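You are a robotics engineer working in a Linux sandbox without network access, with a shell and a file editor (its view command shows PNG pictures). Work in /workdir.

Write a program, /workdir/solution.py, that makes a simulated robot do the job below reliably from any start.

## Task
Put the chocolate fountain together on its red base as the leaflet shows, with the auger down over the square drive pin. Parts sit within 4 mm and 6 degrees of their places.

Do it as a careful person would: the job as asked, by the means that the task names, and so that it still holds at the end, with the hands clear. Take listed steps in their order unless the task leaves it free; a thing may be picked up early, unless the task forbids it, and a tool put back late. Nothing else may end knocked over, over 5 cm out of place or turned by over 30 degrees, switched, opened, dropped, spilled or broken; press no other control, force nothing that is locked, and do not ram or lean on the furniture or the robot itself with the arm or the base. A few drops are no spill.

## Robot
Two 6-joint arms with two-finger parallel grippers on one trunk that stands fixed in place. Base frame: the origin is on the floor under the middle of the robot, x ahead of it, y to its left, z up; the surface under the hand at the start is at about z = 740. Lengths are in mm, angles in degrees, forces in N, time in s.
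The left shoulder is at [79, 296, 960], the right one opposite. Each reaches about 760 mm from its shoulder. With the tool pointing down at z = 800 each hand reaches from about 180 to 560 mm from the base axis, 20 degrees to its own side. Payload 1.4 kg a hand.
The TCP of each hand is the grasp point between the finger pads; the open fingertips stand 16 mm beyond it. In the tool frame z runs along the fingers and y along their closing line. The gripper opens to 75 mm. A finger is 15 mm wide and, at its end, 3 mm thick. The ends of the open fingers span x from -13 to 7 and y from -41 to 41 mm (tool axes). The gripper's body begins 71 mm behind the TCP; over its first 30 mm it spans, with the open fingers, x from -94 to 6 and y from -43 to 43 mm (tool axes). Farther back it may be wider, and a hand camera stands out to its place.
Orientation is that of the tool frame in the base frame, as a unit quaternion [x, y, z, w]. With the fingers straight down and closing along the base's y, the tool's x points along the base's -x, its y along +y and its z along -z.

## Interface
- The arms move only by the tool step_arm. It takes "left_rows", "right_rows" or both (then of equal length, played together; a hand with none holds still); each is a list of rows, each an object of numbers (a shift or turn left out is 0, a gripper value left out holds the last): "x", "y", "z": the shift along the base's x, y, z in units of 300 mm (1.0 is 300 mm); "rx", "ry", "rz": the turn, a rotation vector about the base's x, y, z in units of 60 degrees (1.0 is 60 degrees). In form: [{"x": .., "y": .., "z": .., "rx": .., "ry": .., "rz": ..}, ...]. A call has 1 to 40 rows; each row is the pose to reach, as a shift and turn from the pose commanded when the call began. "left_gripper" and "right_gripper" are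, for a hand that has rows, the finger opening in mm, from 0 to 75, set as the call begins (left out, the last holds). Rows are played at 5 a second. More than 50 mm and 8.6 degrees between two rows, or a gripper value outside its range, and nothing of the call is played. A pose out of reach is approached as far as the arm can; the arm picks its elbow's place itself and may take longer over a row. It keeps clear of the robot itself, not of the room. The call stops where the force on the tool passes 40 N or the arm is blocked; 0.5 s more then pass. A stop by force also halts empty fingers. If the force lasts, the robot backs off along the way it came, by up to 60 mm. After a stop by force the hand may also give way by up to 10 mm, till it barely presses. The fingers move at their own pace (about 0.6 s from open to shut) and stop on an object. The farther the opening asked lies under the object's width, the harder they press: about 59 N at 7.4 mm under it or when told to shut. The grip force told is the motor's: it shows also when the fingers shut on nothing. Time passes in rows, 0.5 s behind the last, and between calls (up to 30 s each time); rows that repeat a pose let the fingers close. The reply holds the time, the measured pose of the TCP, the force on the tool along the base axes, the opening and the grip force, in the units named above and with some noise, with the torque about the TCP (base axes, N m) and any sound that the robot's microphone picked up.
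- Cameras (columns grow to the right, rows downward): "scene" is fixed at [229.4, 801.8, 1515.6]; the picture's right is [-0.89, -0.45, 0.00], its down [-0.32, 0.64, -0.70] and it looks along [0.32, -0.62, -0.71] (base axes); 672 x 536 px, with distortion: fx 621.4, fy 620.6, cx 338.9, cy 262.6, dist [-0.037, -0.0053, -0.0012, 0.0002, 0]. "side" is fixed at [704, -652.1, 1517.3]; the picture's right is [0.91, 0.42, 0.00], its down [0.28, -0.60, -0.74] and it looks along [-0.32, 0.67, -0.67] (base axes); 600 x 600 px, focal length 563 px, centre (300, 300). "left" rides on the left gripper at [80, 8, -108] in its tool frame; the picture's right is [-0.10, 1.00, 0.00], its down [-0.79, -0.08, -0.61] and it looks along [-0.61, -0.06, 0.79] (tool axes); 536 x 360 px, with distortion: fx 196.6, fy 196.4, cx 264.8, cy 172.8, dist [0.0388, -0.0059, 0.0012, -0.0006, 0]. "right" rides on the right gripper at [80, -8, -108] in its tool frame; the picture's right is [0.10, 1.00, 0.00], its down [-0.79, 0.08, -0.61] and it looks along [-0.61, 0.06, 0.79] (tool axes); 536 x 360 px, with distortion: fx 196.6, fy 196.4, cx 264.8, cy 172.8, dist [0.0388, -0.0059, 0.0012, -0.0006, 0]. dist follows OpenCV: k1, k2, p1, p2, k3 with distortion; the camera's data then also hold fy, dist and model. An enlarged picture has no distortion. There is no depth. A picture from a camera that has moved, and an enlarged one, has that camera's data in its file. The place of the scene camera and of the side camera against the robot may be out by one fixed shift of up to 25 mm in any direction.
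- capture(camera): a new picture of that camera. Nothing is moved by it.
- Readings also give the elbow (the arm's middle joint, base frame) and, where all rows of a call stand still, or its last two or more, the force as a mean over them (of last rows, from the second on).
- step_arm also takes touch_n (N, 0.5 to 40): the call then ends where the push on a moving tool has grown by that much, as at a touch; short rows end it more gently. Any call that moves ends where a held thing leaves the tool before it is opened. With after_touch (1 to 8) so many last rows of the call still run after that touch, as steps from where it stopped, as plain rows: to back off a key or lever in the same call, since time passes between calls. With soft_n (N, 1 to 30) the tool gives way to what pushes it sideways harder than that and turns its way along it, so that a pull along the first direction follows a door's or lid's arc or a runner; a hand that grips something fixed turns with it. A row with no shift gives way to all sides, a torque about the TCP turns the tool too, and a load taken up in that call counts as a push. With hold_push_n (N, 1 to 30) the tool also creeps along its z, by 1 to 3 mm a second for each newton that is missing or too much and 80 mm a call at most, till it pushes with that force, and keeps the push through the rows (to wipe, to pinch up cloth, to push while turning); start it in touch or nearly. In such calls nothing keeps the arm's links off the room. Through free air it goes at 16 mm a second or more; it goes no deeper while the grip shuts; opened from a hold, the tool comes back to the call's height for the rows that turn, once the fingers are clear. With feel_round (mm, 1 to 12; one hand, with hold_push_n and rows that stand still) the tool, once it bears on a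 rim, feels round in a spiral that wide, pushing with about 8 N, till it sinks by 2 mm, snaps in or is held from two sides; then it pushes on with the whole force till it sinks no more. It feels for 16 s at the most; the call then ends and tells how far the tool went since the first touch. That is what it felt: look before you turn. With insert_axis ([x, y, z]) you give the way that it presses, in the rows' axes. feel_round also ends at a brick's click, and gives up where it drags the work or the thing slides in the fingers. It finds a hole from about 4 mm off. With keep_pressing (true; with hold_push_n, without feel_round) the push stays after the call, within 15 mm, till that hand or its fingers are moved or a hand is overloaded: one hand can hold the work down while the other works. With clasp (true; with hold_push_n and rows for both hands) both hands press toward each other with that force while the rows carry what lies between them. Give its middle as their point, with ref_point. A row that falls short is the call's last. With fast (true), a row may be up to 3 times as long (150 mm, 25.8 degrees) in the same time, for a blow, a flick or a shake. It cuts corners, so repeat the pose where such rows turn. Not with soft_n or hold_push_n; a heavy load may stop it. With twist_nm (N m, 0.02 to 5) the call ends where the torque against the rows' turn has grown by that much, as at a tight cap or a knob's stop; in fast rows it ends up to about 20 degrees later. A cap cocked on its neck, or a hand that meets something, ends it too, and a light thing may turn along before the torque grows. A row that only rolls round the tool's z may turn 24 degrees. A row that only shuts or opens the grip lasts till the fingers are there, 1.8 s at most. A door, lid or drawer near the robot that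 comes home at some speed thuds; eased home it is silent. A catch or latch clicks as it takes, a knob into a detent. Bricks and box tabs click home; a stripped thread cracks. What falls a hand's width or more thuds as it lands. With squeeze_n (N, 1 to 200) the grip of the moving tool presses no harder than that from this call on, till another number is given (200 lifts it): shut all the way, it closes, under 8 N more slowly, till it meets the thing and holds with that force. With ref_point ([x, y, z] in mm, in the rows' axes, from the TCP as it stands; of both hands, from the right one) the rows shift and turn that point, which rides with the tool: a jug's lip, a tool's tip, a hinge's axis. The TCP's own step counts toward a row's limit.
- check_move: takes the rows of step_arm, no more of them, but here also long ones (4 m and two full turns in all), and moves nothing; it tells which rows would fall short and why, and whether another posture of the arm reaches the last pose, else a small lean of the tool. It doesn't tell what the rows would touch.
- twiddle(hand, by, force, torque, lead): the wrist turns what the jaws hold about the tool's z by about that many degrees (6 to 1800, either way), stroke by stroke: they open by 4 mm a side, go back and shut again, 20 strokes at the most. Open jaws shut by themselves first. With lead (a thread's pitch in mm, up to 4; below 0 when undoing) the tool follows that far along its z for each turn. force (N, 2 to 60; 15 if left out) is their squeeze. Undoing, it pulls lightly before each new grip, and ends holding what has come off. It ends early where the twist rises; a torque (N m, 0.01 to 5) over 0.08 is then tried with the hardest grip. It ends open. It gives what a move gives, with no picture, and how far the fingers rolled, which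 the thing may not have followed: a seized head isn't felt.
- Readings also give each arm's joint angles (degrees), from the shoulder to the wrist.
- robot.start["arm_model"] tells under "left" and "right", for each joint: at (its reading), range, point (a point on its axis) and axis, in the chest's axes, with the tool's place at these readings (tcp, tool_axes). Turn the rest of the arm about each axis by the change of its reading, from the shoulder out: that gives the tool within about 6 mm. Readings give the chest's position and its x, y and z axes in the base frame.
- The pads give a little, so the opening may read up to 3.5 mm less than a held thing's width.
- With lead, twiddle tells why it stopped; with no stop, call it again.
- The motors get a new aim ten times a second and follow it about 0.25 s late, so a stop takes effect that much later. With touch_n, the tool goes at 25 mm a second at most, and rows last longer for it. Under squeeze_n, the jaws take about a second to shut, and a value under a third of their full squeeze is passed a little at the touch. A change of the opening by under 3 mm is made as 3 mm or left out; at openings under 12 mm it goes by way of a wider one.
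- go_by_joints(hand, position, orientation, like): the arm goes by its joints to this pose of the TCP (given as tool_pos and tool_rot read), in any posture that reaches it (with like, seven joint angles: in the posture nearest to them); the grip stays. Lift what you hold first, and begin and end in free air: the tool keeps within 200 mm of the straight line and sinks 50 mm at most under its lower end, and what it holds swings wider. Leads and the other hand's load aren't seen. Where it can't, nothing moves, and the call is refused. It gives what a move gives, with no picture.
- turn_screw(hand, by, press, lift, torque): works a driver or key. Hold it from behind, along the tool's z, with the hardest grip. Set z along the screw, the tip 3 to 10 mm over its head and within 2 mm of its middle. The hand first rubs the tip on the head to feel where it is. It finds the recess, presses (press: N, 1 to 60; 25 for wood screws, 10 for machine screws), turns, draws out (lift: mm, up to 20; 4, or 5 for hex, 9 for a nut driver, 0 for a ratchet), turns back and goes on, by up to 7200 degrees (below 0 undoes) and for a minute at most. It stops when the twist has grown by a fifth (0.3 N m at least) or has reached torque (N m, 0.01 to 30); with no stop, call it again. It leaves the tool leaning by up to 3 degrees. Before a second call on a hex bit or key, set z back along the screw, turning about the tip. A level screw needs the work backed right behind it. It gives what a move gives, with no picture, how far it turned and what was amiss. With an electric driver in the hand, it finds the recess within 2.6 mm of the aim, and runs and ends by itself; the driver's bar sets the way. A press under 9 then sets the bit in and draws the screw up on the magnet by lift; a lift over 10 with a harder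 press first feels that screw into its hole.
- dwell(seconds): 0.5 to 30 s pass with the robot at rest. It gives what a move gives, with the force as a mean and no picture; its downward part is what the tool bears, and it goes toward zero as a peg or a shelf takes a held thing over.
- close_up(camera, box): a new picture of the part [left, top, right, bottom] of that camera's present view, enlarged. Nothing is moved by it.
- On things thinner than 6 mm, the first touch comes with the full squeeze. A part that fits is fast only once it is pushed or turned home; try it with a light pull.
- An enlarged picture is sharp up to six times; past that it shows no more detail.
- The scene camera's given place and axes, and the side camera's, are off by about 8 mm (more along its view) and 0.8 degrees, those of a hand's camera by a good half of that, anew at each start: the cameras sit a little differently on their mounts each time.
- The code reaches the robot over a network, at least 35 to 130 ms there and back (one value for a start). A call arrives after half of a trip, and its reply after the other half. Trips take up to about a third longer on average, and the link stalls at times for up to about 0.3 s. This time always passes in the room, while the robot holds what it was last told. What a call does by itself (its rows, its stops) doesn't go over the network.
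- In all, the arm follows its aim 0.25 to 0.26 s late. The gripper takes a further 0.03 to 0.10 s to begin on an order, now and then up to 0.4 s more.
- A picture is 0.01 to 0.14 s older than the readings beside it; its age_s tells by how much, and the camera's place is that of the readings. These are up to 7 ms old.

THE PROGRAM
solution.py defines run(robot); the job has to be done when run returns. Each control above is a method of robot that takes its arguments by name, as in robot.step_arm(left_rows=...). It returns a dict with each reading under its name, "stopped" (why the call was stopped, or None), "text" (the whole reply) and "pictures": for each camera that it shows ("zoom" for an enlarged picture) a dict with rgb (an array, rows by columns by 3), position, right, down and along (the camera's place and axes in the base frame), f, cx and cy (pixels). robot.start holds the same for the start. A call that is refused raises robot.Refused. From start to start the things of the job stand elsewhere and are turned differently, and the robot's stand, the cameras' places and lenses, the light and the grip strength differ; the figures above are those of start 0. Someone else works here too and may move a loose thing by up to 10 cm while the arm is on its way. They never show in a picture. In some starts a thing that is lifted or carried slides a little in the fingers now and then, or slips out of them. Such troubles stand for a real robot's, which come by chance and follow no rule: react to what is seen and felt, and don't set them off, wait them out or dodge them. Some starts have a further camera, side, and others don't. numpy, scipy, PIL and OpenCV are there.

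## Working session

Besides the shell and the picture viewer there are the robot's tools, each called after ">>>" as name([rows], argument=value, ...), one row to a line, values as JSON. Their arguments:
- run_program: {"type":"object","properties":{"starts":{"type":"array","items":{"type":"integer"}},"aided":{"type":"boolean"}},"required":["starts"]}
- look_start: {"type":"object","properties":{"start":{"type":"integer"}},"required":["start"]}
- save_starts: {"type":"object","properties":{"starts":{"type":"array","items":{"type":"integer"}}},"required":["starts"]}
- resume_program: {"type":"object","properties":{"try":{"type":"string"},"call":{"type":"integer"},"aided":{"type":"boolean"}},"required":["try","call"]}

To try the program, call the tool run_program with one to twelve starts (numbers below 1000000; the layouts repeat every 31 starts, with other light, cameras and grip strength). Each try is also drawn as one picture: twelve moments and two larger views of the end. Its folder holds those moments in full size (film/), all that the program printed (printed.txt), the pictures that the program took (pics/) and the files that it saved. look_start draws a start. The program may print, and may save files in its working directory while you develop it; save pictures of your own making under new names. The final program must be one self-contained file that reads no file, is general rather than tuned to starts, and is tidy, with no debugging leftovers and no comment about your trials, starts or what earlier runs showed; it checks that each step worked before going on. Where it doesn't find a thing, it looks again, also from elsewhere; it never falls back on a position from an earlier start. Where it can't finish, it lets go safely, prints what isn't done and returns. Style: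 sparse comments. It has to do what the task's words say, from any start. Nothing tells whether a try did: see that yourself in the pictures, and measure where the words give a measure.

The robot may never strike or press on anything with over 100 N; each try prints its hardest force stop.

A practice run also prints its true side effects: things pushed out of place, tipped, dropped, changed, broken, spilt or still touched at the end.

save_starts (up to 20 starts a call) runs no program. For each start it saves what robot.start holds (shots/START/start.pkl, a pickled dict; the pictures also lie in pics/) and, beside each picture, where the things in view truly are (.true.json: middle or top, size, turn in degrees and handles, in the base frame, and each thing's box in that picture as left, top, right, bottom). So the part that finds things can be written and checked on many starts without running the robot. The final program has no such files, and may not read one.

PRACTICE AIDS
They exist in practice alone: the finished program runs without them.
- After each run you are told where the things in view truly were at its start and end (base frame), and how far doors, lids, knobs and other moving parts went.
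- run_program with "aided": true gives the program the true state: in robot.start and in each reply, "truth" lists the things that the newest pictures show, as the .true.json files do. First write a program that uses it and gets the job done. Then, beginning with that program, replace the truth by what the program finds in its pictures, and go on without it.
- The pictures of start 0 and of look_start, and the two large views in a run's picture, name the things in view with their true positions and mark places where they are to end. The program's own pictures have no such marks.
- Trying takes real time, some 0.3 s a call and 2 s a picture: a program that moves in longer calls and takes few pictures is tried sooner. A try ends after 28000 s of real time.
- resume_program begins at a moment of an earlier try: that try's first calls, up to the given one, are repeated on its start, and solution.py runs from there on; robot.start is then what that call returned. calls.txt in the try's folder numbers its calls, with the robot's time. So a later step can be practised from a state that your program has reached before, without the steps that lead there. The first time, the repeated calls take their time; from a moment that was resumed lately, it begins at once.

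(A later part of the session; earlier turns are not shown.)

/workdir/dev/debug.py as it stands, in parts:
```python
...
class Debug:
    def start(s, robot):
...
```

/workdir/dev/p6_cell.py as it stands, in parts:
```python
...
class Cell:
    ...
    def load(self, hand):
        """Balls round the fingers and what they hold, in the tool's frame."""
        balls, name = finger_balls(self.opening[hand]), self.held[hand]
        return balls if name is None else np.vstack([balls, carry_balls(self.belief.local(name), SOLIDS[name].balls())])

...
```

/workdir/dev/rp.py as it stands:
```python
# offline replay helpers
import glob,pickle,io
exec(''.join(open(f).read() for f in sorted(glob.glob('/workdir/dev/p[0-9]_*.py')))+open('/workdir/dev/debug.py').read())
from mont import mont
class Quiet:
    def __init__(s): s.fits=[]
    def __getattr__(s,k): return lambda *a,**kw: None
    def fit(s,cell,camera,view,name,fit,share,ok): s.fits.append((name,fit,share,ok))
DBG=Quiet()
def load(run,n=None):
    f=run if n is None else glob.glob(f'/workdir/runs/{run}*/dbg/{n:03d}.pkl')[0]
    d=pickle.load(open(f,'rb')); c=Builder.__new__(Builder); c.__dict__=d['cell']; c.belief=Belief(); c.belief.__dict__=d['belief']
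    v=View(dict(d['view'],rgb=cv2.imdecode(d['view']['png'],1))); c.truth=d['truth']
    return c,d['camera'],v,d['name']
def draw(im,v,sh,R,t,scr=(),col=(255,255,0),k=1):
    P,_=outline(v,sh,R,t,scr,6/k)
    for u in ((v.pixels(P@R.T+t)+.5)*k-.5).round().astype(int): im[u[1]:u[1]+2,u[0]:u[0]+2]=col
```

```bash
cd /workdir; python3 - <<'E'
import pickle, json, glob, numpy as np
for s in range(31):
    st=pickle.load(open(f'shots/{s}/start.pkl','rb'))
    T={}
    for f in glob.glob(f'shots/{s}/pics/*.true.json'):
        for t in json.load(open(f))['things']: T[t['name']]=t
    ab={'fountain base':'BASE','fountain bowl':'bo','long tower tube':'lt','short tower tube':'st','large fountain tier':'lT','small fountain tier':'sT','fountain crown':'cr','fountain auger':'au','fountain leaflet':'leaf'}
    print(s,'S' if 'side' in st['pictures'] else '-',' '.join(f"{a} {T[n]['centre'][0]:.0f},{T[n]['centre'][1]:.0f}" for n,a in ab.items() if n in T))
E
cat dev/t_plan.py; cat dev/fake.py; cat dev/mont.py; ls runs
```

```text
0 S BASE 478,195 bo 479,472 lt 715,494 st 658,180 lT 493,-29 sT 441,-266 cr 556,-201 au 699,378
1 S BASE 431,205 bo 481,457 lt 751,219 st 577,274 lT 479,-52 sT 408,-273 cr 636,-141 au 715,342
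2 S BASE 471,259 bo 406,588 lt 669,291 st 373,383 lT 368,36 sT 341,-147 cr 459,-127 au 509,418
3 S BASE 412,190 bo 499,432 lt 613,210 st 617,-100 lT 445,-23 sT 527,-249 cr 607,33 au 777,267
4 S BASE 336,207 bo 351,459 lt 519,390 st 608,343 lT 473,-165 sT 323,-28 cr 523,65 au 491,271
5 S BASE 438,184 bo 463,489 lt 636,63 st 545,-60 lT 403,-49 sT 475,-305 cr 648,-123 au 634,303
6 S BASE 528,156 bo 481,463 lt 722,421 st 501,-172 lT 471,-39 sT 473,-306 cr 427,-170 au 711,259
7 S BASE 396,301 bo 384,513 lt 596,357 st 490,-8 lT 246,118 sT 316,-58 cr 399,93 au 570,444 leaf 679,4
8 S BASE 392,319 bo 332,549 lt 555,645 st 543,417 lT 314,127 sT 504,-47 cr 536,213 au 510,526
9 S BASE 345,220 bo 311,509 lt 459,561 st 541,-77 lT 244,9 sT 395,-139 cr 525,34 au 479,464
10 S BASE 385,191 bo 332,467 lt 240,145 st 509,47 lT 254,-69 sT 397,-259 cr 391,-34 au 498,424
11 S BASE 402,197 bo 396,481 lt 568,373 st 569,287 lT 359,-5 sT 477,-175 cr 531,-54 au 720,225
12 S BASE 448,197 bo 450,416 lt 656,479 st 608,162 lT 466,2 sT 416,-262 cr 609,-25 au 728,241
13 S BASE 403,240 bo 447,468 lt 685,496 st 544,12 lT 394,53 sT 390,-121 cr 583,194 au 719,332
14 S BASE 492,153 bo 381,400 lt 633,537 st 322,150 lT 378,-63 sT 406,-296 cr 515,-102 au 630,364
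15 S BASE 465,172 bo 438,418 lt 616,511 st 611,-51 lT 478,-38 sT 397,-273 cr 606,229 au 732,265
16 S BASE 501,160 bo 464,412 lt 730,148 st 571,-152 lT 433,-60 sT 456,-287 cr 625,-73 au 630,348
17 S BASE 449,273 bo 437,518 lt 616,178 st 514,9 lT 372,22 sT 421,-177 cr 561,-182 au 677,294
18 S BASE 440,188 bo 402,417 lt 700,183 st 612,116 lT 480,-24 sT 351,-239 cr 496,-272 au 689,310
19 S BASE 519,280 bo 448,532 lt 601,527 st 714,235 lT 535,89 sT 441,-136 cr 410,1 au 670,390
20 S BASE 397,266 bo 348,511 lt 630,509 st 665,392 lT 456,56 sT 310,-121 cr 516,-167 au 556,405
21 S BASE 476,208 bo 515,472 lt 616,190 st 624,-109 lT 497,32 sT 402,-179 cr 536,-104 au 747,313
22 S BASE 432,265 bo 556,642 lt 629,312 st 646,196 lT 489,27 sT 476,-194 cr 317,8 au 631,412
23 S BASE 399,286 bo 402,569 lt 560,521 st 534,218 lT 485,66 sT 342,-135 cr 338,-3 au 668,379
24 S BASE 389,184 bo 478,566 lt 447,321 st 586,209 lT 399,-45 sT 504,-246 cr 709,231 au 636,347
25 S BASE 490,211 bo 472,492 lt 653,260 st 344,263 lT 480,15 sT 493,-193 cr 684,36 au 640,361
26 S BASE 545,224 bo 603,592 lt 525,390 st 353,151 lT 392,3 sT 375,-158 cr 549,-124 au 765,304
27 S BASE 420,271 bo 368,517 lt 533,610 st 558,83 lT 339,49 sT 418,-170 cr 488,-28 au 619,462
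28 S BASE 422,191 bo 488,514 lt 679,148 st 605,226 lT 435,5 sT 429,-190 cr 634,12 au 801,244
29 S BASE 513,212 bo 498,505 lt 763,266 st 581,-155 lT 429,6 sT 396,-151 cr 392,-270 au 691,382
30 S BASE 451,171 bo 377,487 lt 653,483 st 588,80 lT 401,-98 sT 390,-253 cr 528,-262 au 604,351
for f in('p1_shapes','p2_vision','p3_robot','p4_belief','p5_plan'): exec(open(f+'.py').read())
import pickle,json,glob,time,os
NAMES={'fountain base':'base','fountain bowl':'bowl','long tower tube':'long tube','short tower tube':'short tube','large fountain tier':'large tier','small fountain tier':'small tier','fountain crown':'crown','fountain auger':'auger'}
def layout(s):
    T={}
    for f in glob.glob(f'../shots/{s}/pics/*.true.json'):
        for t in json.load(open(f))['things']:
            if t['name'] in NAMES: T[NAMES[t['name']]]=frame(turn(UP*t['yaw']*DEG),t['centre'][:2]+[t['foot_top_z'][0]])
    T['peg block']=moved(T['auger'],-12*UP); return T
if __name__=='__main__':
  for s in range(31):
    T=layout(s); o=[]; t0=time.time(); top=110
    for n,p in PARTS.items():
        foot=T['base'][:3,3]+UP*p.seat; sp=Space('left',np.eye(4),dict(T)); pl=plan_grip(sp,n,T[n],(sp.without(n),foot,top+35-p.seat))
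        if pl:
            G=T[n]@pl.grip; d=wrap(np.arctan2(G[1,2],G[0,2])-bearing_from(MOUNT['left'],G[:3,3]))/DEG
            o.append(f'{pl.score:.1f} t{np.arccos(-G[2,2])/DEG:.0f} d{d:.0f}'.ljust(15))
        else:
            a=[plan_grip(Space(h,np.eye(4),dict(T)),n,T[n],tilts=np.arange(10,86,5)*DEG) for h in HANDS]
            o.append(('NO '+' '.join(f'{q.score:.0f}' if q else '-' for q in a)).ljust(15))
        T[n]=frame(t=foot); top=max(top,p.seat+SOLIDS[n].height)
    print(str(s).ljust(2),'|'.join(o),f'{time.time()-t0:.1f}s')
# smoke test without the robot: start pictures only
import pickle,sys,os,numpy as np,cv2
os.makedirs('/tmp/fk',exist_ok=True); os.chdir('/tmp/fk')
exec(open('/workdir/solution.py').read())
class R:
    class Refused(Exception): pass
    def __init__(s,n): s.start=pickle.load(open(f'/workdir/shots/{n}/start.pkl','rb'))
    def dwell(s,**k): return s.start
    def step_arm(s,**k): return s.start
    def capture(s,camera): return s.start
    def close_up(s,camera,box):
        p=s.start['pictures'][camera]; v=View(p); k=v.size[0]/(box[2]-box[0])
        im=cv2.warpAffine(v.rgb,np.array([[k,0,(.5-box[0])*k-.5],[0,k,(.5-box[1])*k-.5]]),tuple(v.size),flags=cv2.INTER_CUBIC)
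        return {'pictures':{'zoom':dict(p,rgb=im,dist=None,f=p['f']*k,cx=(p['cx']-box[0])*k,cy=(p['cy']-box[1])*k)}}
run(R(int(sys.argv[1])))
import cv2,numpy as np
def mont(ims,names=None,cols=3,size=None,out='/workdir/v/a.png',rgb=True):
    if size is None: size=(max(i.shape[1] for i in ims),max(i.shape[0] for i in ims))
    o=[]
    for k,im in enumerate(ims):
        im=np.ascontiguousarray(im[:,:,::-1] if rgb else im)
        s=min(size[0]/im.shape[1],size[1]/im.shape[0])
        if abs(s-1)>1e-3: im=cv2.resize(im,(int(im.shape[1]*s),int(im.shape[0]*s)),interpolation=cv2.INTER_AREA if s<1 else cv2.INTER_CUBIC)
        c=np.zeros((size[1],size[0],3),np.uint8); c[:im.shape[0],:im.shape[1]]=im
        if names: cv2.putText(c,str(names[k]),(4,16),0,0.5,(0,255,255),1)
        o.append(c)
    while len(o)%cols: o.append(np.zeros_like(o[0]))
    cv2.imwrite(out,np.vstack([np.hstack(o[i:i+cols]) for i in range(0,len(o),cols)]))
def plots(panels,w=1500,h=180,out='/workdir/v/a.png'):
    ims=[]
    for title,x,y,cols in panels:
        im=np.full((h,w,3),255,np.uint8); x=np.array(x,float); y=np.array(y,float); lo,hi=np.percentile(y,[1,99]); m=(hi-lo)*.15+1e-6; lo-=m; hi+=m
        X=(50+(x-x.min())/np.ptp(x)*(w-60)).astype(int); Y=lambda v:(h-(np.array(v)-lo)/(hi-lo)*h).astype(int)
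        st=10**np.floor(np.log10((hi-lo)/3)); st*=[k for k in(1,2,5,10) if (hi-lo)/st/k<8][0]
        for g in np.arange(np.ceil(lo/st),hi/st)*st: cv2.line(im,(45,int(Y(g))),(w,int(Y(g))),(220,220,220)); cv2.putText(im,f'{g:.2g}',(2,int(Y(g))+4),0,.4,(0,0,0))
        for a,b,c in zip(X,Y(y),cols): cv2.circle(im,(int(a),int(b)),2,c,-1)
        cv2.putText(im,title,(60,14),0,.5,(0,0,0)); im[-1]=0; ims.append(im)
    cv2.imwrite(out,np.vstack(ims))
003_start0
004_start0
005_start0
005_start12
006_start2
007_start2
008_start14
008_start2
008_start25
008_start27
008_start6
008_start9
009_start2
010_start11
010_start13
010_start19
010_start27
010_start4
010_start8
```

View /workdir/start0/pics/000_scene.png

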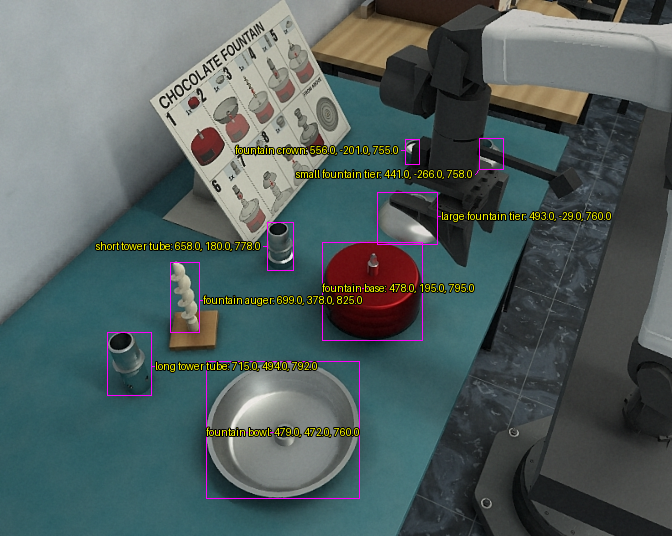

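```bash
cd /workdir/runs/010_start4; ls; wc log.txt; sed -n '/===== auger/,/===== large tier/p' log.txt | cut -c1-150 | head -150
```

```text
calls.txt
dbg
film
film.png
log.txt
moves.pkl
pics
printed.txt
solution.py
  835 13937 69027 log.txt
116 ===== auger
116 plan -3.6 (60, 50)
117  mv r 24r [  35.5 -537.6  116.5] err [ 1.4  2.9 -3.7] [-0.2  0.3  0.7] F [ 0  0 -1] op 74.9
118  mv l 10r [112.3  43.9 -18.3] err [ 0.3 -1.8  4.6] [ 0.3 -0.4 -0.2] F [0 0 2] op 74.9
120 pic 45 left x1.0 bo79/29/s1n9 au75/52/s1n3 lotu70/85/s0n2 le57/27/s1n2 shtu62/71/s0n1
122 pic 46 left x2.2 bo86/19/s1n7 au71/52/s2n5 lotu65/85/s3n4 shtu64/71/s1n2
123  mv l 4r [ 58.6  17.3 -41. ] err [-1.   0.3 -4.2] [0.1 0.3 0.2] F [-2  0  1] op 74.9
125 pic 47 left x1.5 au74/34/s2n7 lotu80/35/s1n3
126  mv l 1r [ 2.4  1.  -4.6] err [ 1.2  0.  -0.2] [0.1 0.1 0.1] F [-4  2  0] op 74.9
127  mv l 1r [-1.2  0.1  0. ] err [ 1.4 -0.2  0.5] [-0.1 -0.  -0. ] F [-1  0 -1] op 74.9
128  mv l 1r [-1.4  0.2 -5.3] err [-0.2 -0.4  1.2] [ 0.  -0.  -0.1] F [0 0 0] op 74.9
129  mv l 1r [ 0.1  0.4 -1.3] err [-0.   0.7 -0. ] [-0.   0.   0.1] F [ 0 -1  0] op 74.9
131 pic 48 left x1.5 au78/17/s1n5
132  mv l 1r [ 0.9 -0.7 -0.9] err [-0.3  0.3 -1.6] [-0.1  0.3  0. ] F [0 0 0] op 74.9
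133  mv l 1r [ 0.3 -0.3  1.5] err [-0.5 -0.5 -1.3] [-0.   0.1 -0. ] F [-1  0  0] op 74.9
134  mv l 1r [0.6 0.5 1.3] err [ 0.2 -0.2 -0.4] [ 0.  -0.1  0. ] F [ 1  0 -1] op 74.9
134 grip miss [ 0.1 -0.3  0.4]
135  mv l 5r [0. 0. 0.] err [-0.3 -0.1 -0.2] [-0.1  0.2  0.1] F [0 0 0] op 24.7
135 inhand [50.7  0.  58.6] tilt [44.1 -0. ] spin -90.8
136    TRUE auger [488.0, 272.0, 860.0] [786.0, 933.0] tilt 1 yaw -80.0
136  mv l 4r [ 0.  0. 38.] err [-1.7  1.1 -3.1] [0.  0.7 0. ] F [ 0  0 -2] op 24.7
138 pic 49 left x1.4 au77/62/s1n15 lotu74/90/s1n8 le66/31/s1n4 shtu72/96/s1n3
138 inhand [50.4 -1.  59.3] tilt [44.2  0.6] spin -91.8
139    TRUE auger [338.0, 212.0, 960.0] [887.0, 1033.0] tilt 1 yaw -103.0
139  mv l 18r [-155.4  -64.    97.6] err [3.4 0.5 3.7] [-0.4 -0.3  0.3] F [0 0 1] op 24.7
140  mv r 23r [ -13.4  525.6 -111.4] err [-1.8 -3.   2.1] [ 0.1  0.7 -1.2] F [0 0 1] op 74.9
142 pic 50 right x1.0 bo47/96/s3n11 !ba33/41/s3n1 au60/59/s3n4 pebl62/65/s2n2 lotu38/35/s1n0 shtu58/100/s1n1
147 pic 51 left x1.4 bo75/26/s4n6 au76/82/s1n14 le70/55/s1n6 lotu73/83/s2n3 lati85/65/s3n2 shtu71/100/s2n2 cr76/33/s1n0
147 pic 52 right x1.6 bo40/96/s3n7 !ba9/22/s2n0 au69/59/s3n3 pebl55/62/s3n1 lotu62/33/s1n1 shtu67/100/s0n2 !pi22/100/s0n0
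147 pic 53 scene x4.0 !bo76/89/s16n8 !ba23/32/s2n1 au67/56/s5n9 smti73/99/s2n3 pi78/100/s1n1
147 pic 54 side x4.4 !bo59/76/s19n9 !ba62/50/s6n5 lotu76/23/s0n2 pebl54/26/s2n1 pi74/100/s3n2
147   off [ 1.1  4.2 54.5] rot [-0.7  0.4  1.1] sd [0.32, 0.36, 0.33] 
148    TRUE auger [337.0, 207.0, 931.0] [858.0, 1004.0] tilt 1 yaw -104.0
148  mv l 2r [ -2.   -5.1 -27.7] err [ 1.5 -0.3 -1.9] [-0.2 -0.3  0. ] F [0 0 2] op 24.7
149  mv l 1r [-2.   0.3  0. ] err [ 0.5  0.4 -1. ] [ 0.   0.3 -0. ] F [ 0  0 -1] op 24.7
150    TRUE auger [333.0, 208.0, 930.0] [857.0, 1004.0] tilt 0 yaw -104.0
150  mv l 1r [-0.1 -0.4  3. ] err [-1.9 -0.1 -2.2] [ 0.2  0.2 -0.1] F [ 1  0 -1] op 24.7
151    TRUE auger [335.0, 207.0, 932.0] [859.0, 1005.0] tilt 0 yaw -104.0
151  mv l 1r [ 2.1 -0.3  0. ] err [-0.6 -0.3  1. ] [-0.  -0.1  0. ] F [-1  1  0] op 24.7
152  mv l 1r [0.5 0.3 0. ] err [-0.4  0.1  0. ] [ 0. -0. -0.] F [ 0  0 -1] op 24.7
153  mv l 1r [ 0.4 -0.  -0. ] err [-0.3  0.   0. ] [0.1 0.  0.2] F [0 0 0] op 24.7
153   off [-0.3  0.2 25.8] rot [0.1 0.  0.1] sd [0.63, 0.64, 0.61] 
158 pic 55 left x1.4 bo78/35/s3n7 au74/82/s1n13 le68/62/s1n4 lotu70/88/s1n3 lati87/78/s1n2 shtu69/95/s1n1 !pi79/61/s1n2
158 pic 56 right x1.7 bo41/94/s5n6 ba44/22/s3n1 au66/56/s3n4 pebl60/62/s1n1 lotu45/34/s0n0 shtu67/100/s1n1 !pi78/100/s2n0
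158 pic 57 scene x4.4 !bo74/87/s17n8 !ba27/32/s3n1 au66/56/s2n8 smti72/58/s2n2 pi75/73/s1n1
158 pic 58 side x4.4 !bo60/76/s19n8 !ba36/50/s8n3 lotu79/23/s0n1 pebl55/26/s2n1 pi81/100/s2n1
158   off [-0.6  0.3 26.4] rot [-0.  -0.2  0. ] sd [0.28, 0.31, 0.27] 
159  mv l 1r [ 0.5 -0.3  0. ] err [ 0.3 -0.7 -0.4] [-0.   0.2 -0. ] F [-1  0 -1] op 24.7
160  mv l 1r [-0.1  0.6 -0. ] err [ 0.1 -0.5  0. ] [-0. -0.  0.] F [0 0 0] op 24.7
161  mv l 1r [-0.1  0.5  0. ] err [ 0.3 -0.1  0.1] [ 0. -0. -0.] F [-1  0  0] op 24.7
162  mv l 1r [-0.3  0.2 -0. ] err [ 0.5  0.4 -0.4] [ 0.1 -0.   0. ] F [ 0  0 -2] op 24.7
163  mv l 1r [-0.5 -0.5 -0. ] err [0.5 0.5 0. ] [0. 0. 0.] F [ 0 -1  0] op 24.7
164  mv l 1r [-0.5 -0.5 -0. ] err [ 0.1 -0.5  0.4] [-0.  -0.1  0. ] F [0 1 1] op 24.7
164   off [ 0.3 -0.3 26.1] rot [ 0.1 -0.2  0.1] sd [0.4, 0.42, 0.39] 
165    TRUE auger [336.0, 207.0, 926.0] [853.0, 999.0] tilt 0 yaw -104.0
165  mv l 1r [ 0.   0.5 -8.6] err [0.7 0.3 2.4] [ 0.1 -0.1  0.2] F [0 0 0] op 24.7
165   off [ 0.8  0.3 19.9] rot [ 0.1 -0.1  0.2] sd [0.47, 0.49, 0.46] lag 2.2
166    TRUE auger [335.0, 207.0, 919.0] [846.0, 992.0] tilt 0 yaw -104.0
166  mv l 1r [-0.7 -0.2 -6.6] err [-0.6  0.1 -0.4] [ 0.2  0.3 -0.4] F [-1 -1 -1] op 24.7
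166   off [-1.   0.3 13. ] rot [ 0.2  0.3 -0.4] sd [0.54, 0.56, 0.52] lag 1.6
167    TRUE auger [336.0, 207.0, 915.0] [842.0, 988.0] tilt 0 yaw -104.0
167  mv l 1r [ 0.6 -0.1 -4.3] err [-0.4  0.2  0.4] [-0.2 -0.1  0.1] F [0 0 0] op 24.7
167   off [-0.1 -0.   9. ] rot [-0.2 -0.2  0.1] sd [0.6, 0.61, 0.57] lag 1.6
168    TRUE auger [336.0, 207.0, 911.0] [838.0, 985.0] tilt 0 yaw -104.0
168  mv l 1r [ 0.3 -0.3 -3. ] err [-0.3 -0.2 -0.8] [-0.1 -0.1 -0. ] F [0 1 1] op 24.7
168   off [-0.2 -0.4  5.2] rot [-0.1 -0.1 -0. ] sd [0.64, 0.65, 0.61] lag 0.6
169    TRUE auger [336.0, 207.0, 908.0] [835.0, 981.0] tilt 0 yaw -104.0
169  mv l 1r [ 0.3  0.2 -3. ] err [ 0.3 -0.1 -0.1] [0.  0.3 0. ] F [0 0 0] op 24.7
169   off [-0.1 -0.1  2.2] rot [0.  0.3 0. ] sd [0.69, 0.69, 0.65] lag 0.3
170    TRUE auger [336.0, 207.0, 905.0] [832.0, 979.0] tilt 0 yaw -104.0
170  mv l 1r [-0.4  0.2 -3. ] err [-0.1 -0.8  0.2] [ 0.  -0.1 -0.1] F [1 0 1] op 24.7
170   off [-0.  -0.7 -0.6] rot [ 0.  -0.1 -0.1] sd [0.73, 0.73, 0.69] lag 0.1
171  mv l 1r [ 0.2  0.7 -3. ] err [-0.3  0.1  2.3] [-0.  -0.2  0. ] F [-2 -1  5] op 24.7
171   off [ 0.   0.  -1.4] rot [-0.  -0.2  0. ] sd [0.75, 0.75, 0.71] lag 2.1
172  mv l 1r [ 0.3 -0.1 -3. ] err [-0.3  0.6  2.9] [-0.  -0.2  0. ] F [-5  1  8] op 24.7
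172   off [-0.   0.5 -1.5] rot [-0.  -0.2  0. ] sd [0.75, 0.76, 0.71] lag 4.7
173  mv l 1r [ 0.3 -0.5 -3. ] err [-0.2 -0.2  2.6] [-0.1 -0.3 -0. ] F [-5  1 10] op 24.7
173   off [ 0.3 -0.4 -1.9] rot [-0.1 -0.3 -0. ] sd [0.77, 0.77, 0.73] lag 6.9
174  mv l 1r [ 0.2  0.1 -3. ] err [ 0.7 -0.2  2.7] [-0.2 -0.6 -0. ] F [-9  4 11] op 24.7
174   off [ 1.6 -0.5 -2.3] rot [-0.2 -0.6 -0. ] sd [0.79, 0.79, 0.75] lag 9.3
175  mv l 1r [-0.   0.   5.6] err [ 0.3 -0.2 -5.2] [ 0.   0.2 -0. ] F [-4  2  4] op 24.7
180 pic 59 left x1.4 bo77/50/s4n11 au73/78/s1n13 le78/58/s2n5 lotu74/88/s3n3 lati81/75/s1n2 shtu63/74/s1n1
180 pic 60 right x1.9 !bo52/94/s7n7 au71/53/s4n5 pebl57/62/s1n2 lotu51/34/s1n1 shtu65/100/s2n2
180 pic 61 scene x4.8 !bo71/83/s18n8 ba39/22/s4n2 au69/56/s1n8 smti67/19/s1n1
180 pic 62 side x4.4 !bo57/75/s19n8 ba50/16/s2n2 lotu78/30/s0n2 pebl60/26/s2n1
180   off [ 0.5 -0.2 -0.3] rot [ 0.1  0.5 -0.2] sd [0.26, 0.29, 0.25] 
181  mv l 5r [-0.  0. -0.] err [ 0.3  0.4 -6.2] [ 0.5  1.2 -0.1] F [ 0 -1  0] op 74.9
182  mv l 4r [-24.5   4.8  70. ] err [ 1.7  0.7 -0.4] [-0.1 -0.2  0.1] F [ 0  1 -2] op 74.9
186 pic 63 left x1.8 bo79/49/s4n10 au69/100/s3n12 le80/51/s1n4 lati88/49/s1n2 lotu64/57/s2n2 shtu72/100/s1n2 cr83/34/s1n1
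186 pic 64 right x1.8 !bo46/94/s6n7 au70/100/s2n6 pebl59/64/s1n1 lotu56/35/s1n1 shtu69/100/s2n1
186 pic 65 scene x6.0 !bo49/50/s12n6 au64/100/s2n10 smti88/22/s2n2
186   off [-0.1 -0.2 -0.2] rot [ 0. -0.  1.] sd [0.21, 0.23, 0.25] 
186 STATE auger cpu 30 auger [ 1.8  9.1 -0.4] yaw -101.7; base [ 2.1  9.3 -0.1]; bowl [ 3.   9.2 -0.2]; crown [ 3.1 11.4  0.2]; large tier [ 5.  11.5 
186 ===== long tube
186 plan -3.0 (60, 50)
187  mv r 24r [   9.7 -521.5  111.4] err [ 0.7  2.9 -2.8] [-0.2  0.1  1.2] F [-1  2 -2] op 74.9
188  mv l 17r [ 142.5  167.3 -104. ] err [-0.1  0.1  0.1] [-0.3 -0.6  0.3] F [0 0 1] op 74.9
190 pic 66 left x1.0 lotu69/100/s1n6 pebl75/54/s2n3 le72/56/s1n3 shtu72/100/s1n2
192 pic 67 left x2.5 lotu79/100/s2n9 pebl54/19/s2n3 shtu76/100/s2n5
193  mv l 4r [ 59.4  18.4 -35.7] err [ 1.5 -0.3  0.4] [-0.2  0.1  0.2] F [-4 -1  1] op 74.9
195 pic 68 left x1.7 lotu76/100/s2n11 shtu72/97/s1n5
196  mv l 1r [-0.9  1.7 -9.2] err [ 1.5 -0.6  0.2] [ 0.   0.2 -0. ] F [0 0 1] op 74.9
197  mv l 1r [-1.5  0.7  0. ] err [-0.5  0.3 -1.4] [0.  0.1 0.1] F [0 0 2] op 74.9
198  mv l 1r [ 0.5 -0.3 -3.9] err [ 0.3 -0.6  1.6] [ 0.  -0.2 -0.2] F [1 0 0] op 74.9
199  mv l 1r [-0.4  0.6 -1.6] err [-0.3  0.  -1. ] [-0.1  0.1  0.1] F [ 3  0 -1] op 74.9
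200  mv l 1r [0.3 0.  1. ] err [-0.4  0.4 -0.9] [0.  0.  0.2] F [ 1  0 -1] op 74.9
201  mv l 1r [ 0.4 -0.4  0.9] err [-0.5 -0.4 -1.1] [-0.   0.1 -0.2] F [ 0  0 -1] op 74.9
202  mv l 1r [0.5 0.4 1. ] err [-0.6 -0.4 -1.1] [-0.1  0.2  0.1] F [ 0  0 -1] op 74.9
203  mv l 1r [0.7 0.4 1.1] err [-0.8 -0.2 -0.6] [-0.   0.1  0. ] F [ 0 -1  0] op 74.9
205 pic 69 left x1.8 lotu80/100/s1n11 shtu77/92/s1n5
206  mv l 1r [2.1 0.7 0. ] err [1.6 0.5 1.7] [ 0.1 -0.3 -0. ] F [ 0 -1  0] op 74.9
207  mv l 1r [-1.7 -0.5 -1.7] err [1.8 0.6 1.8] [ 0.  0. -0.] F [0 0 1] op 74.9
208  mv l 1r [-1.8 -0.6 -1.8] err [-0.1 -0.2  0.2] [ 0.1 -0.1  0.1] F [1 0 1] op 74.9
208 grip miss [-0.  -0.2 -0.2]
209  mv l 5r [0. 0. 0.] err [-0.3 -0.1 -0.6] [-0.   0.2 -0. ] F [0 0 1] op 35.4
209 inhand [61.5  0.  49.8] tilt [56.7  0. ] spin -7.5
210    TRUE long tube [512.0, 389.0, 820.0] [767.0, 873.0] tilt 2 yaw -85.0
210  mv l 4r [ 0. -0. 38.] err [-5.7 -2.3 -9.8] [-0.4  1.7 -0.1] F [ 0  1 -2] op 35.4
212 pic 70 left x1.6 lotu77/99/s1n17 shtu75/90/s1n9
212 inhand [61.9 -0.3 50.9] tilt [56.8  0.2] spin -7.5
213    TRUE long tube [340.0, 223.0, 1070.0] [1016.0, 1125.0] tilt 4 yaw -93.0
213  mv l 22r [-175.7 -181.3  244.8] err [3.6 3.1 2.1] [ 0.6 -0.2  0.2] F [1 0 0] op 35.4
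214  mv r 23r [ -4.5 515.8  16.7] err [-0.7 -1.4  2. ] [-0.3  0.4 -0.3] F [-1 -1 -2] op 74.9
216 pic 71 right x1.0 bo71/38/s2n8 au62/100/s1n3 lotu65/88/s1n5 shtu58/100/s1n2
221 pic 72 left x1.8 lotu81/99/s0n15 le41/49/s4n6
221 pic 73 right x1.5 bo72/37/s3n4 au67/98/s1n3 lotu80/88/s2n5 shtu70/100/s1n2
221 pic 74 scene x3.0 !bo52/91/s11n4 !ba34/22/s1n0 au77/85/s1n3 lotu67/88/s3n9 smti77/100/s1n1
221 pic 75 side x4.4 !bo63/92/s20n9 ba57/16/s2n2 au80/55/s2n6 pebl62/28/s2n1
221   off [  5.5  19.8 202.7] rot [ 3.7 -2.  -0.4] sd [0.43, 0.5, 0.45] 
222    TRUE long tube [339.0, 211.0, 1043.0] [990.0, 1096.0] tilt 0 yaw -93.0
222  mv l 2r [ -2.1 -13.4 -27.9] err [2.3 1.7 0.6] [ 0.4 -0.1 -0.2] F [1 0 0] op 35.4
223    TRUE long tube [336.0, 206.0, 1043.0] [990.0, 1095.0] tilt 1 yaw -93.0
223  mv l 1r [-3.9 -3.9  0. ] err [ 0.7 -1.5 -0.7] [-0.2 -0.2 -0.4] F [ 2  0 -1] op 35.4
224    TRUE long tube [334.0, 206.0, 1041.0] [989.0, 1094.0] tilt 1 yaw -93.0
224  mv l 1r [-0.3  1.8  0.3] err [-0.8 -0.6 -1.9] [ 0.4  0.3 -0. ] F [ 0  0 -1] op 35.4
225  mv l 1r [ 1.1 -0.1  0. ] err [-0.6 -0.6  0.6] [-0.  0. -0.] F [-1  2 -3] op 35.4
226  mv l 1r [0.6 0.6 0. ] err [-0.2  0.6  0.1] [-0.1  0.   0.1] F [ 0  0 -1] op 35.4
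227  mv l 1r [ 0.3 -0.4  0. ] err [ 0.3 -0.2 -1. ] [0.1 0.2 0. ] F [ 0  0 -2] op 35.4
227   off [ -0.    0.1 172.7] rot [0.4 0.5 0.2] sd [0.75, 0.8, 0.73] 
232 pic 76 left x1.8 lotu79/99/s0n15 le60/39/s4n6
232 pic 77 right x1.6 bo72/37/s4n4 lotu76/88/s2n6 au68/98/s1n3 shtu68/100/s1n2
232 pic 78 scene x3.1 !bo51/90/s12n4 !ba28/22/s1n0 au72/82/s1n3 lotu64/85/s2n8 smti78/100/s1n1
232 pic 79 side x4.4 !bo60/92/s20n8 ba56/17/s2n2 au79/57/s1n5 pebl61/28/s2n1
232   off [ -1.1  -0.3 173.2] rot [ 0.5  0.4 -0.2] sd [0.36, 0.43, 0.36] 
233  mv l 1r [ 1.   0.4 -3.2] err [ 0.4 -1.2  2.3] [-0.2 -0.2 -0. ] F [ 1 -1  0] op 35.4
234  mv l 1r [-0.7  1.5  0. ] err [ 0.5 -0.6  0.9] [-0.2 -0.1  0. ] F [ 0 -1  0] op 35.4
235    TRUE long tube [334.0, 207.0, 1036.0] [983.0, 1089.0] tilt 1 yaw -93.0
235  mv l 1r [-0.5  0.9 -3.1] err [-0.9  0.6 -1.8] [0.2 0.3 0.1] F [0 0 0] op 35.4
236  mv l 1r [ 1.4 -0.9 -0. ] err [-0.5  0.9 -0.1] [-0.  -0.2  0. ] F [-1  1 -2] op 35.4
237  mv l 1r [ 0.3 -0.9  0. ] err [-0.1 -0.3 -0.6] [ 0.1  0.2 -0.1] F [0 0 0] op 35.4
```

```bash
cd /workdir/dev; cat f1.py | head -40; python3 - <<'E'
import pickle,numpy as np,glob
from scipy.spatial.transform import Rotation as Ro
np.set_printoptions(precision=1,suppress=True,linewidth=200)
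for run in ('010_start4','010_start11','010_start19'):
    f=open(f'/workdir/runs/{run}/moves.pkl','rb'); R=[]
    while True:
        try: R.append(pickle.load(f))
        except EOFError: break
    p=np.array(R[0][3]['left_tool_pos']); q=Ro.from_quat(R[0][3]['left_tool_rot']); out=[]
    for n,k,kw,r in R[1:]:
        if 'left_rows' in kw:
            w=kw['left_rows'][-1]; p=p+300*np.array([w['x'],w['y'],w['z']]); q=Ro.from_rotvec(np.radians(60)*np.array([w['rx'],w['ry'],w['rz']]))*q
            if r['stopped']: p=np.array(r['left_tool_pos']); q=Ro.from_quat(r['left_tool_rot']); print(n,r['stopped'])
        if k=='dwell': out.append(np.r_[n,p-r['left_tool_pos'],np.degrees((q*Ro.from_quat(r['left_tool_rot']).inv()).as_rotvec()),r['left_opening'],r['left_ft_force']])
    out=np.array(out); print(run,'median',np.median(out[:,1:7],0),'mad*1.5',1.5*np.median(abs(out[:,1:7]-np.median(out[:,1:7],0)),0))
    if run=='010_start4': print(out[5:50])
E
```

```text
exec(open('rp.py').read())
def recs(run):
    f=open(glob.glob(f'/workdir/runs/{run}*/moves.pkl')[0],'rb'); o=[]
    while True:
        try: o.append(pickle.load(f))
        except EOFError: return o
def series(run,hand='left'):
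    R=recs(run); C=read_pose(R[0][3],hand); out=[]
    for n,k,kw,r in R[1:]:
        rows=kw.get(hand+'_rows')
        if rows:
            w=rows[-1]; C=frame(turn(np.array([w.get(a,0) for a in('rx','ry','rz')])*60*DEG)@C[:3,:3],C[:3,3]+300*np.array([w.get(a,0) for a in 'xyz']))
            if r['stopped']: C=read_pose(r,hand)
        T=read_pose(r,hand); out.append((n,len(rows or []),Posture(hand,C).angles/DEG,Posture(hand,T).angles/DEG,C,T,r))
    return out
if __name__=='__main__':
    from mont import plots
    S=series('010_start4')[:280]; n=[s[0] for s in S]; qc=np.array([s[2] for s in S]); q=np.array([s[3] for s in S]); P=[]
    for j in range(6):
        d=np.r_[0,np.diff(q[:,j])]; P.append((f'j{j}',n,q[:,j]-qc[:,j],[(0,0,255) if a>.03 else (255,0,0) if a<-.03 else (150,150,150) for a in d]))
    plots(P)
010_start4 median [-0.7 -1.2 -0.5  0.1 -0.3 -0.5] mad*1.5 [1.7 1.2 3.4 0.2 0.7 0.2]
[[ 29.   -1.5  -1.8  -1.3   0.1  -0.   -1.1  74.9   1.    0.9   0.1]
 [ 32.   -1.8  -1.8  -3.7   0.2   0.3  -0.9  74.9  -0.6   0.1  -0.4]
 [ 34.   -1.7  -1.8  -3.7   0.2   0.3  -0.9  74.9   0.3   0.4  -0.2]
 [ 37.   -1.4  -2.8  -1.9  -0.3  -0.1  -0.7  74.9  -1.1  -0.6  -0.1]
 [ 39.   -1.3  -3.2  -1.9  -0.3  -0.1  -0.7  74.9   0.1  -0.4   0. ]
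 [ 42.   -1.5  -2.   -3.6  -0.1   0.2  -0.6  74.9  -0.8  -0.5   0.6]
 [ 47.   -2.3  -1.9  -3.1  -0.    0.1  -0.6  74.9  -0.3  -0.6   0.4]
 [ 52.    6.    2.5   5.8   1.2  -1.7  -0.5  27.3  -0.2  -0.2  -2.5]
 [ 56.    4.3  -3.7   3.7  -0.3  -1.9  -0.7  27.3  -0.2   0.5  -2.6]
 [ 58.    4.3  -3.7   3.7  -0.3  -1.9  -0.7  27.3  -0.7   0.5  -1.9]
 [ 69.    7.2  -4.7   5.7  -0.6  -1.9  -0.5  27.3  -1.1   1.2  -2.9]
 [ 83.    6.2  -4.    5.3  -0.5  -1.8  -0.5  27.3  -0.4   0.2  -2.6]
 [105.    2.7  -0.6  -2.8  -0.   -0.9  -0.1  27.3  -2.5   1.1   2.4]
 [112.   -1.8  -2.2   0.7   0.3  -0.1  -0.6  74.9   0.6   0.8  -0.4]
 [119.   -2.4  -0.5  -4.4   0.1   0.5  -0.3  74.9  -0.7  -0.6   1.6]
 [121.   -2.3  -0.6  -4.3   0.1   0.5  -0.3  74.9  -0.3  -0.2   1.2]
 [124.   -0.6  -1.2  -1.    0.    0.2  -0.4  74.9  -1.1   0.3   0.2]
 [130.   -2.4  -1.3  -3.3   0.    0.2  -0.4  74.9   0.7   0.3   1.2]
 [137.    0.8  -1.9   2.7   0.1  -0.8  -0.5  24.7   0.2   0.6  -1.2]
 [141.   -1.2  -2.3  -1.5   0.2  -0.5  -0.7  24.7   0.4  -0.4   0.3]
 [143.   -1.2  -2.3  -1.5   0.2  -0.5  -0.7  24.7  -0.1  -0.7  -0.2]
 [154.    0.8  -2.1   1.7   0.2  -0.5  -0.7  24.7  -1.3  -0.5  -0.6]
 [176.   -0.4  -1.   -5.9   0.4   0.5  -0.4  24.7  -4.1   1.3   5.1]
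 [183.   -1.7  -1.7  -0.2  -0.   -0.4  -0.4  74.9  -0.2   0.6   0. ]
 [189.   -1.2  -2.8  -0.5   0.6   0.1  -0.5  74.9   0.3  -0.1   1.2]
 [191.   -1.2  -2.8  -0.5   0.6   0.1  -0.5  74.9  -0.2   0.    0.5]
 [194.   -2.6  -1.8  -2.1   0.7   0.3  -0.6  74.9   0.    0.3  -0.3]
 [204.   -0.5  -0.4   1.5   0.7  -0.2  -0.6  74.9   0.5  -0.1  -0.6]
 [211.    3.3   0.9   7.3   0.9  -1.5  -0.5  35.4  -0.5   0.6  -1.2]
 [215.    0.6  -2.5   4.2   0.1  -1.2  -0.7  35.4   0.6   0.4  -1.2]
 [217.    0.6  -2.4   4.2   0.1  -1.2  -0.7  35.4  -0.5   0.2  -0.7]
 [228.   -0.3  -2.    5.5  -0.6  -1.4  -0.2  35.4  -0.1  -0.1  -1.8]
 [252.    0.4  -2.2   2.8   0.1  -0.9  -0.5  35.4   0.5  -0.6  -0.2]
 [273.   -2.8   0.2  -1.6   0.2   0.3  -0.4  35.4   0.3  -0.2  -0.8]
 [280.   -2.4  -1.4   0.9  -0.   -0.2  -0.3  74.9   1.   -0.5  -0.4]
 [287.   -3.1   1.   -2.5   0.3   0.1  -0.5  74.9  -0.8   1.1   0.3]
 [289.   -3.2   1.   -2.5   0.3   0.1  -0.5  74.9  -0.9   1.    0.6]
 [292.   -2.8  -0.7  -4.4   0.5  -0.2  -0.5  74.9  -1.    0.9   0.7]
 [298.   -3.5  -0.4  -5.4   0.4  -0.1  -0.5  74.9   1.   -0.2   0.1]
 [302.    1.6  -5.2  12.8  -1.1  -1.5  -0.5  43.4  -0.2   0.6  -1.5]
 [306.    0.3  -0.8   5.8  -0.4  -1.8  -0.2  43.4   1.   -0.6  -1.5]
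 [308.    0.4  -0.8   5.9  -0.4  -1.8  -0.2  43.4   0.6  -0.2   0.3]
 [316.    0.6  -0.7   4.4  -0.1  -1.4  -0.6  43.4   0.1  -0.7  -1.1]
 [334.    3.2  -2.    3.6  -0.   -1.5  -0.6  43.4  -0.1   0.7  -0.4]
 [357.   -3.3  -0.5  -2.2   0.4   0.2  -0.2  43.4   0.3   0.2  -1.4]]
010_start11 median [ 1.5 -0.2  0.7 -0.1 -0.1 -0. ] mad*1.5 [2.4 1.5 3.8 0.3 0.5 0.1]
010_start19 median [ 1.5 -0.5 -0.4  0.  -0.1  0. ] mad*1.5 [2.4 1.1 3.8 0.2 0.5 0.3]
```

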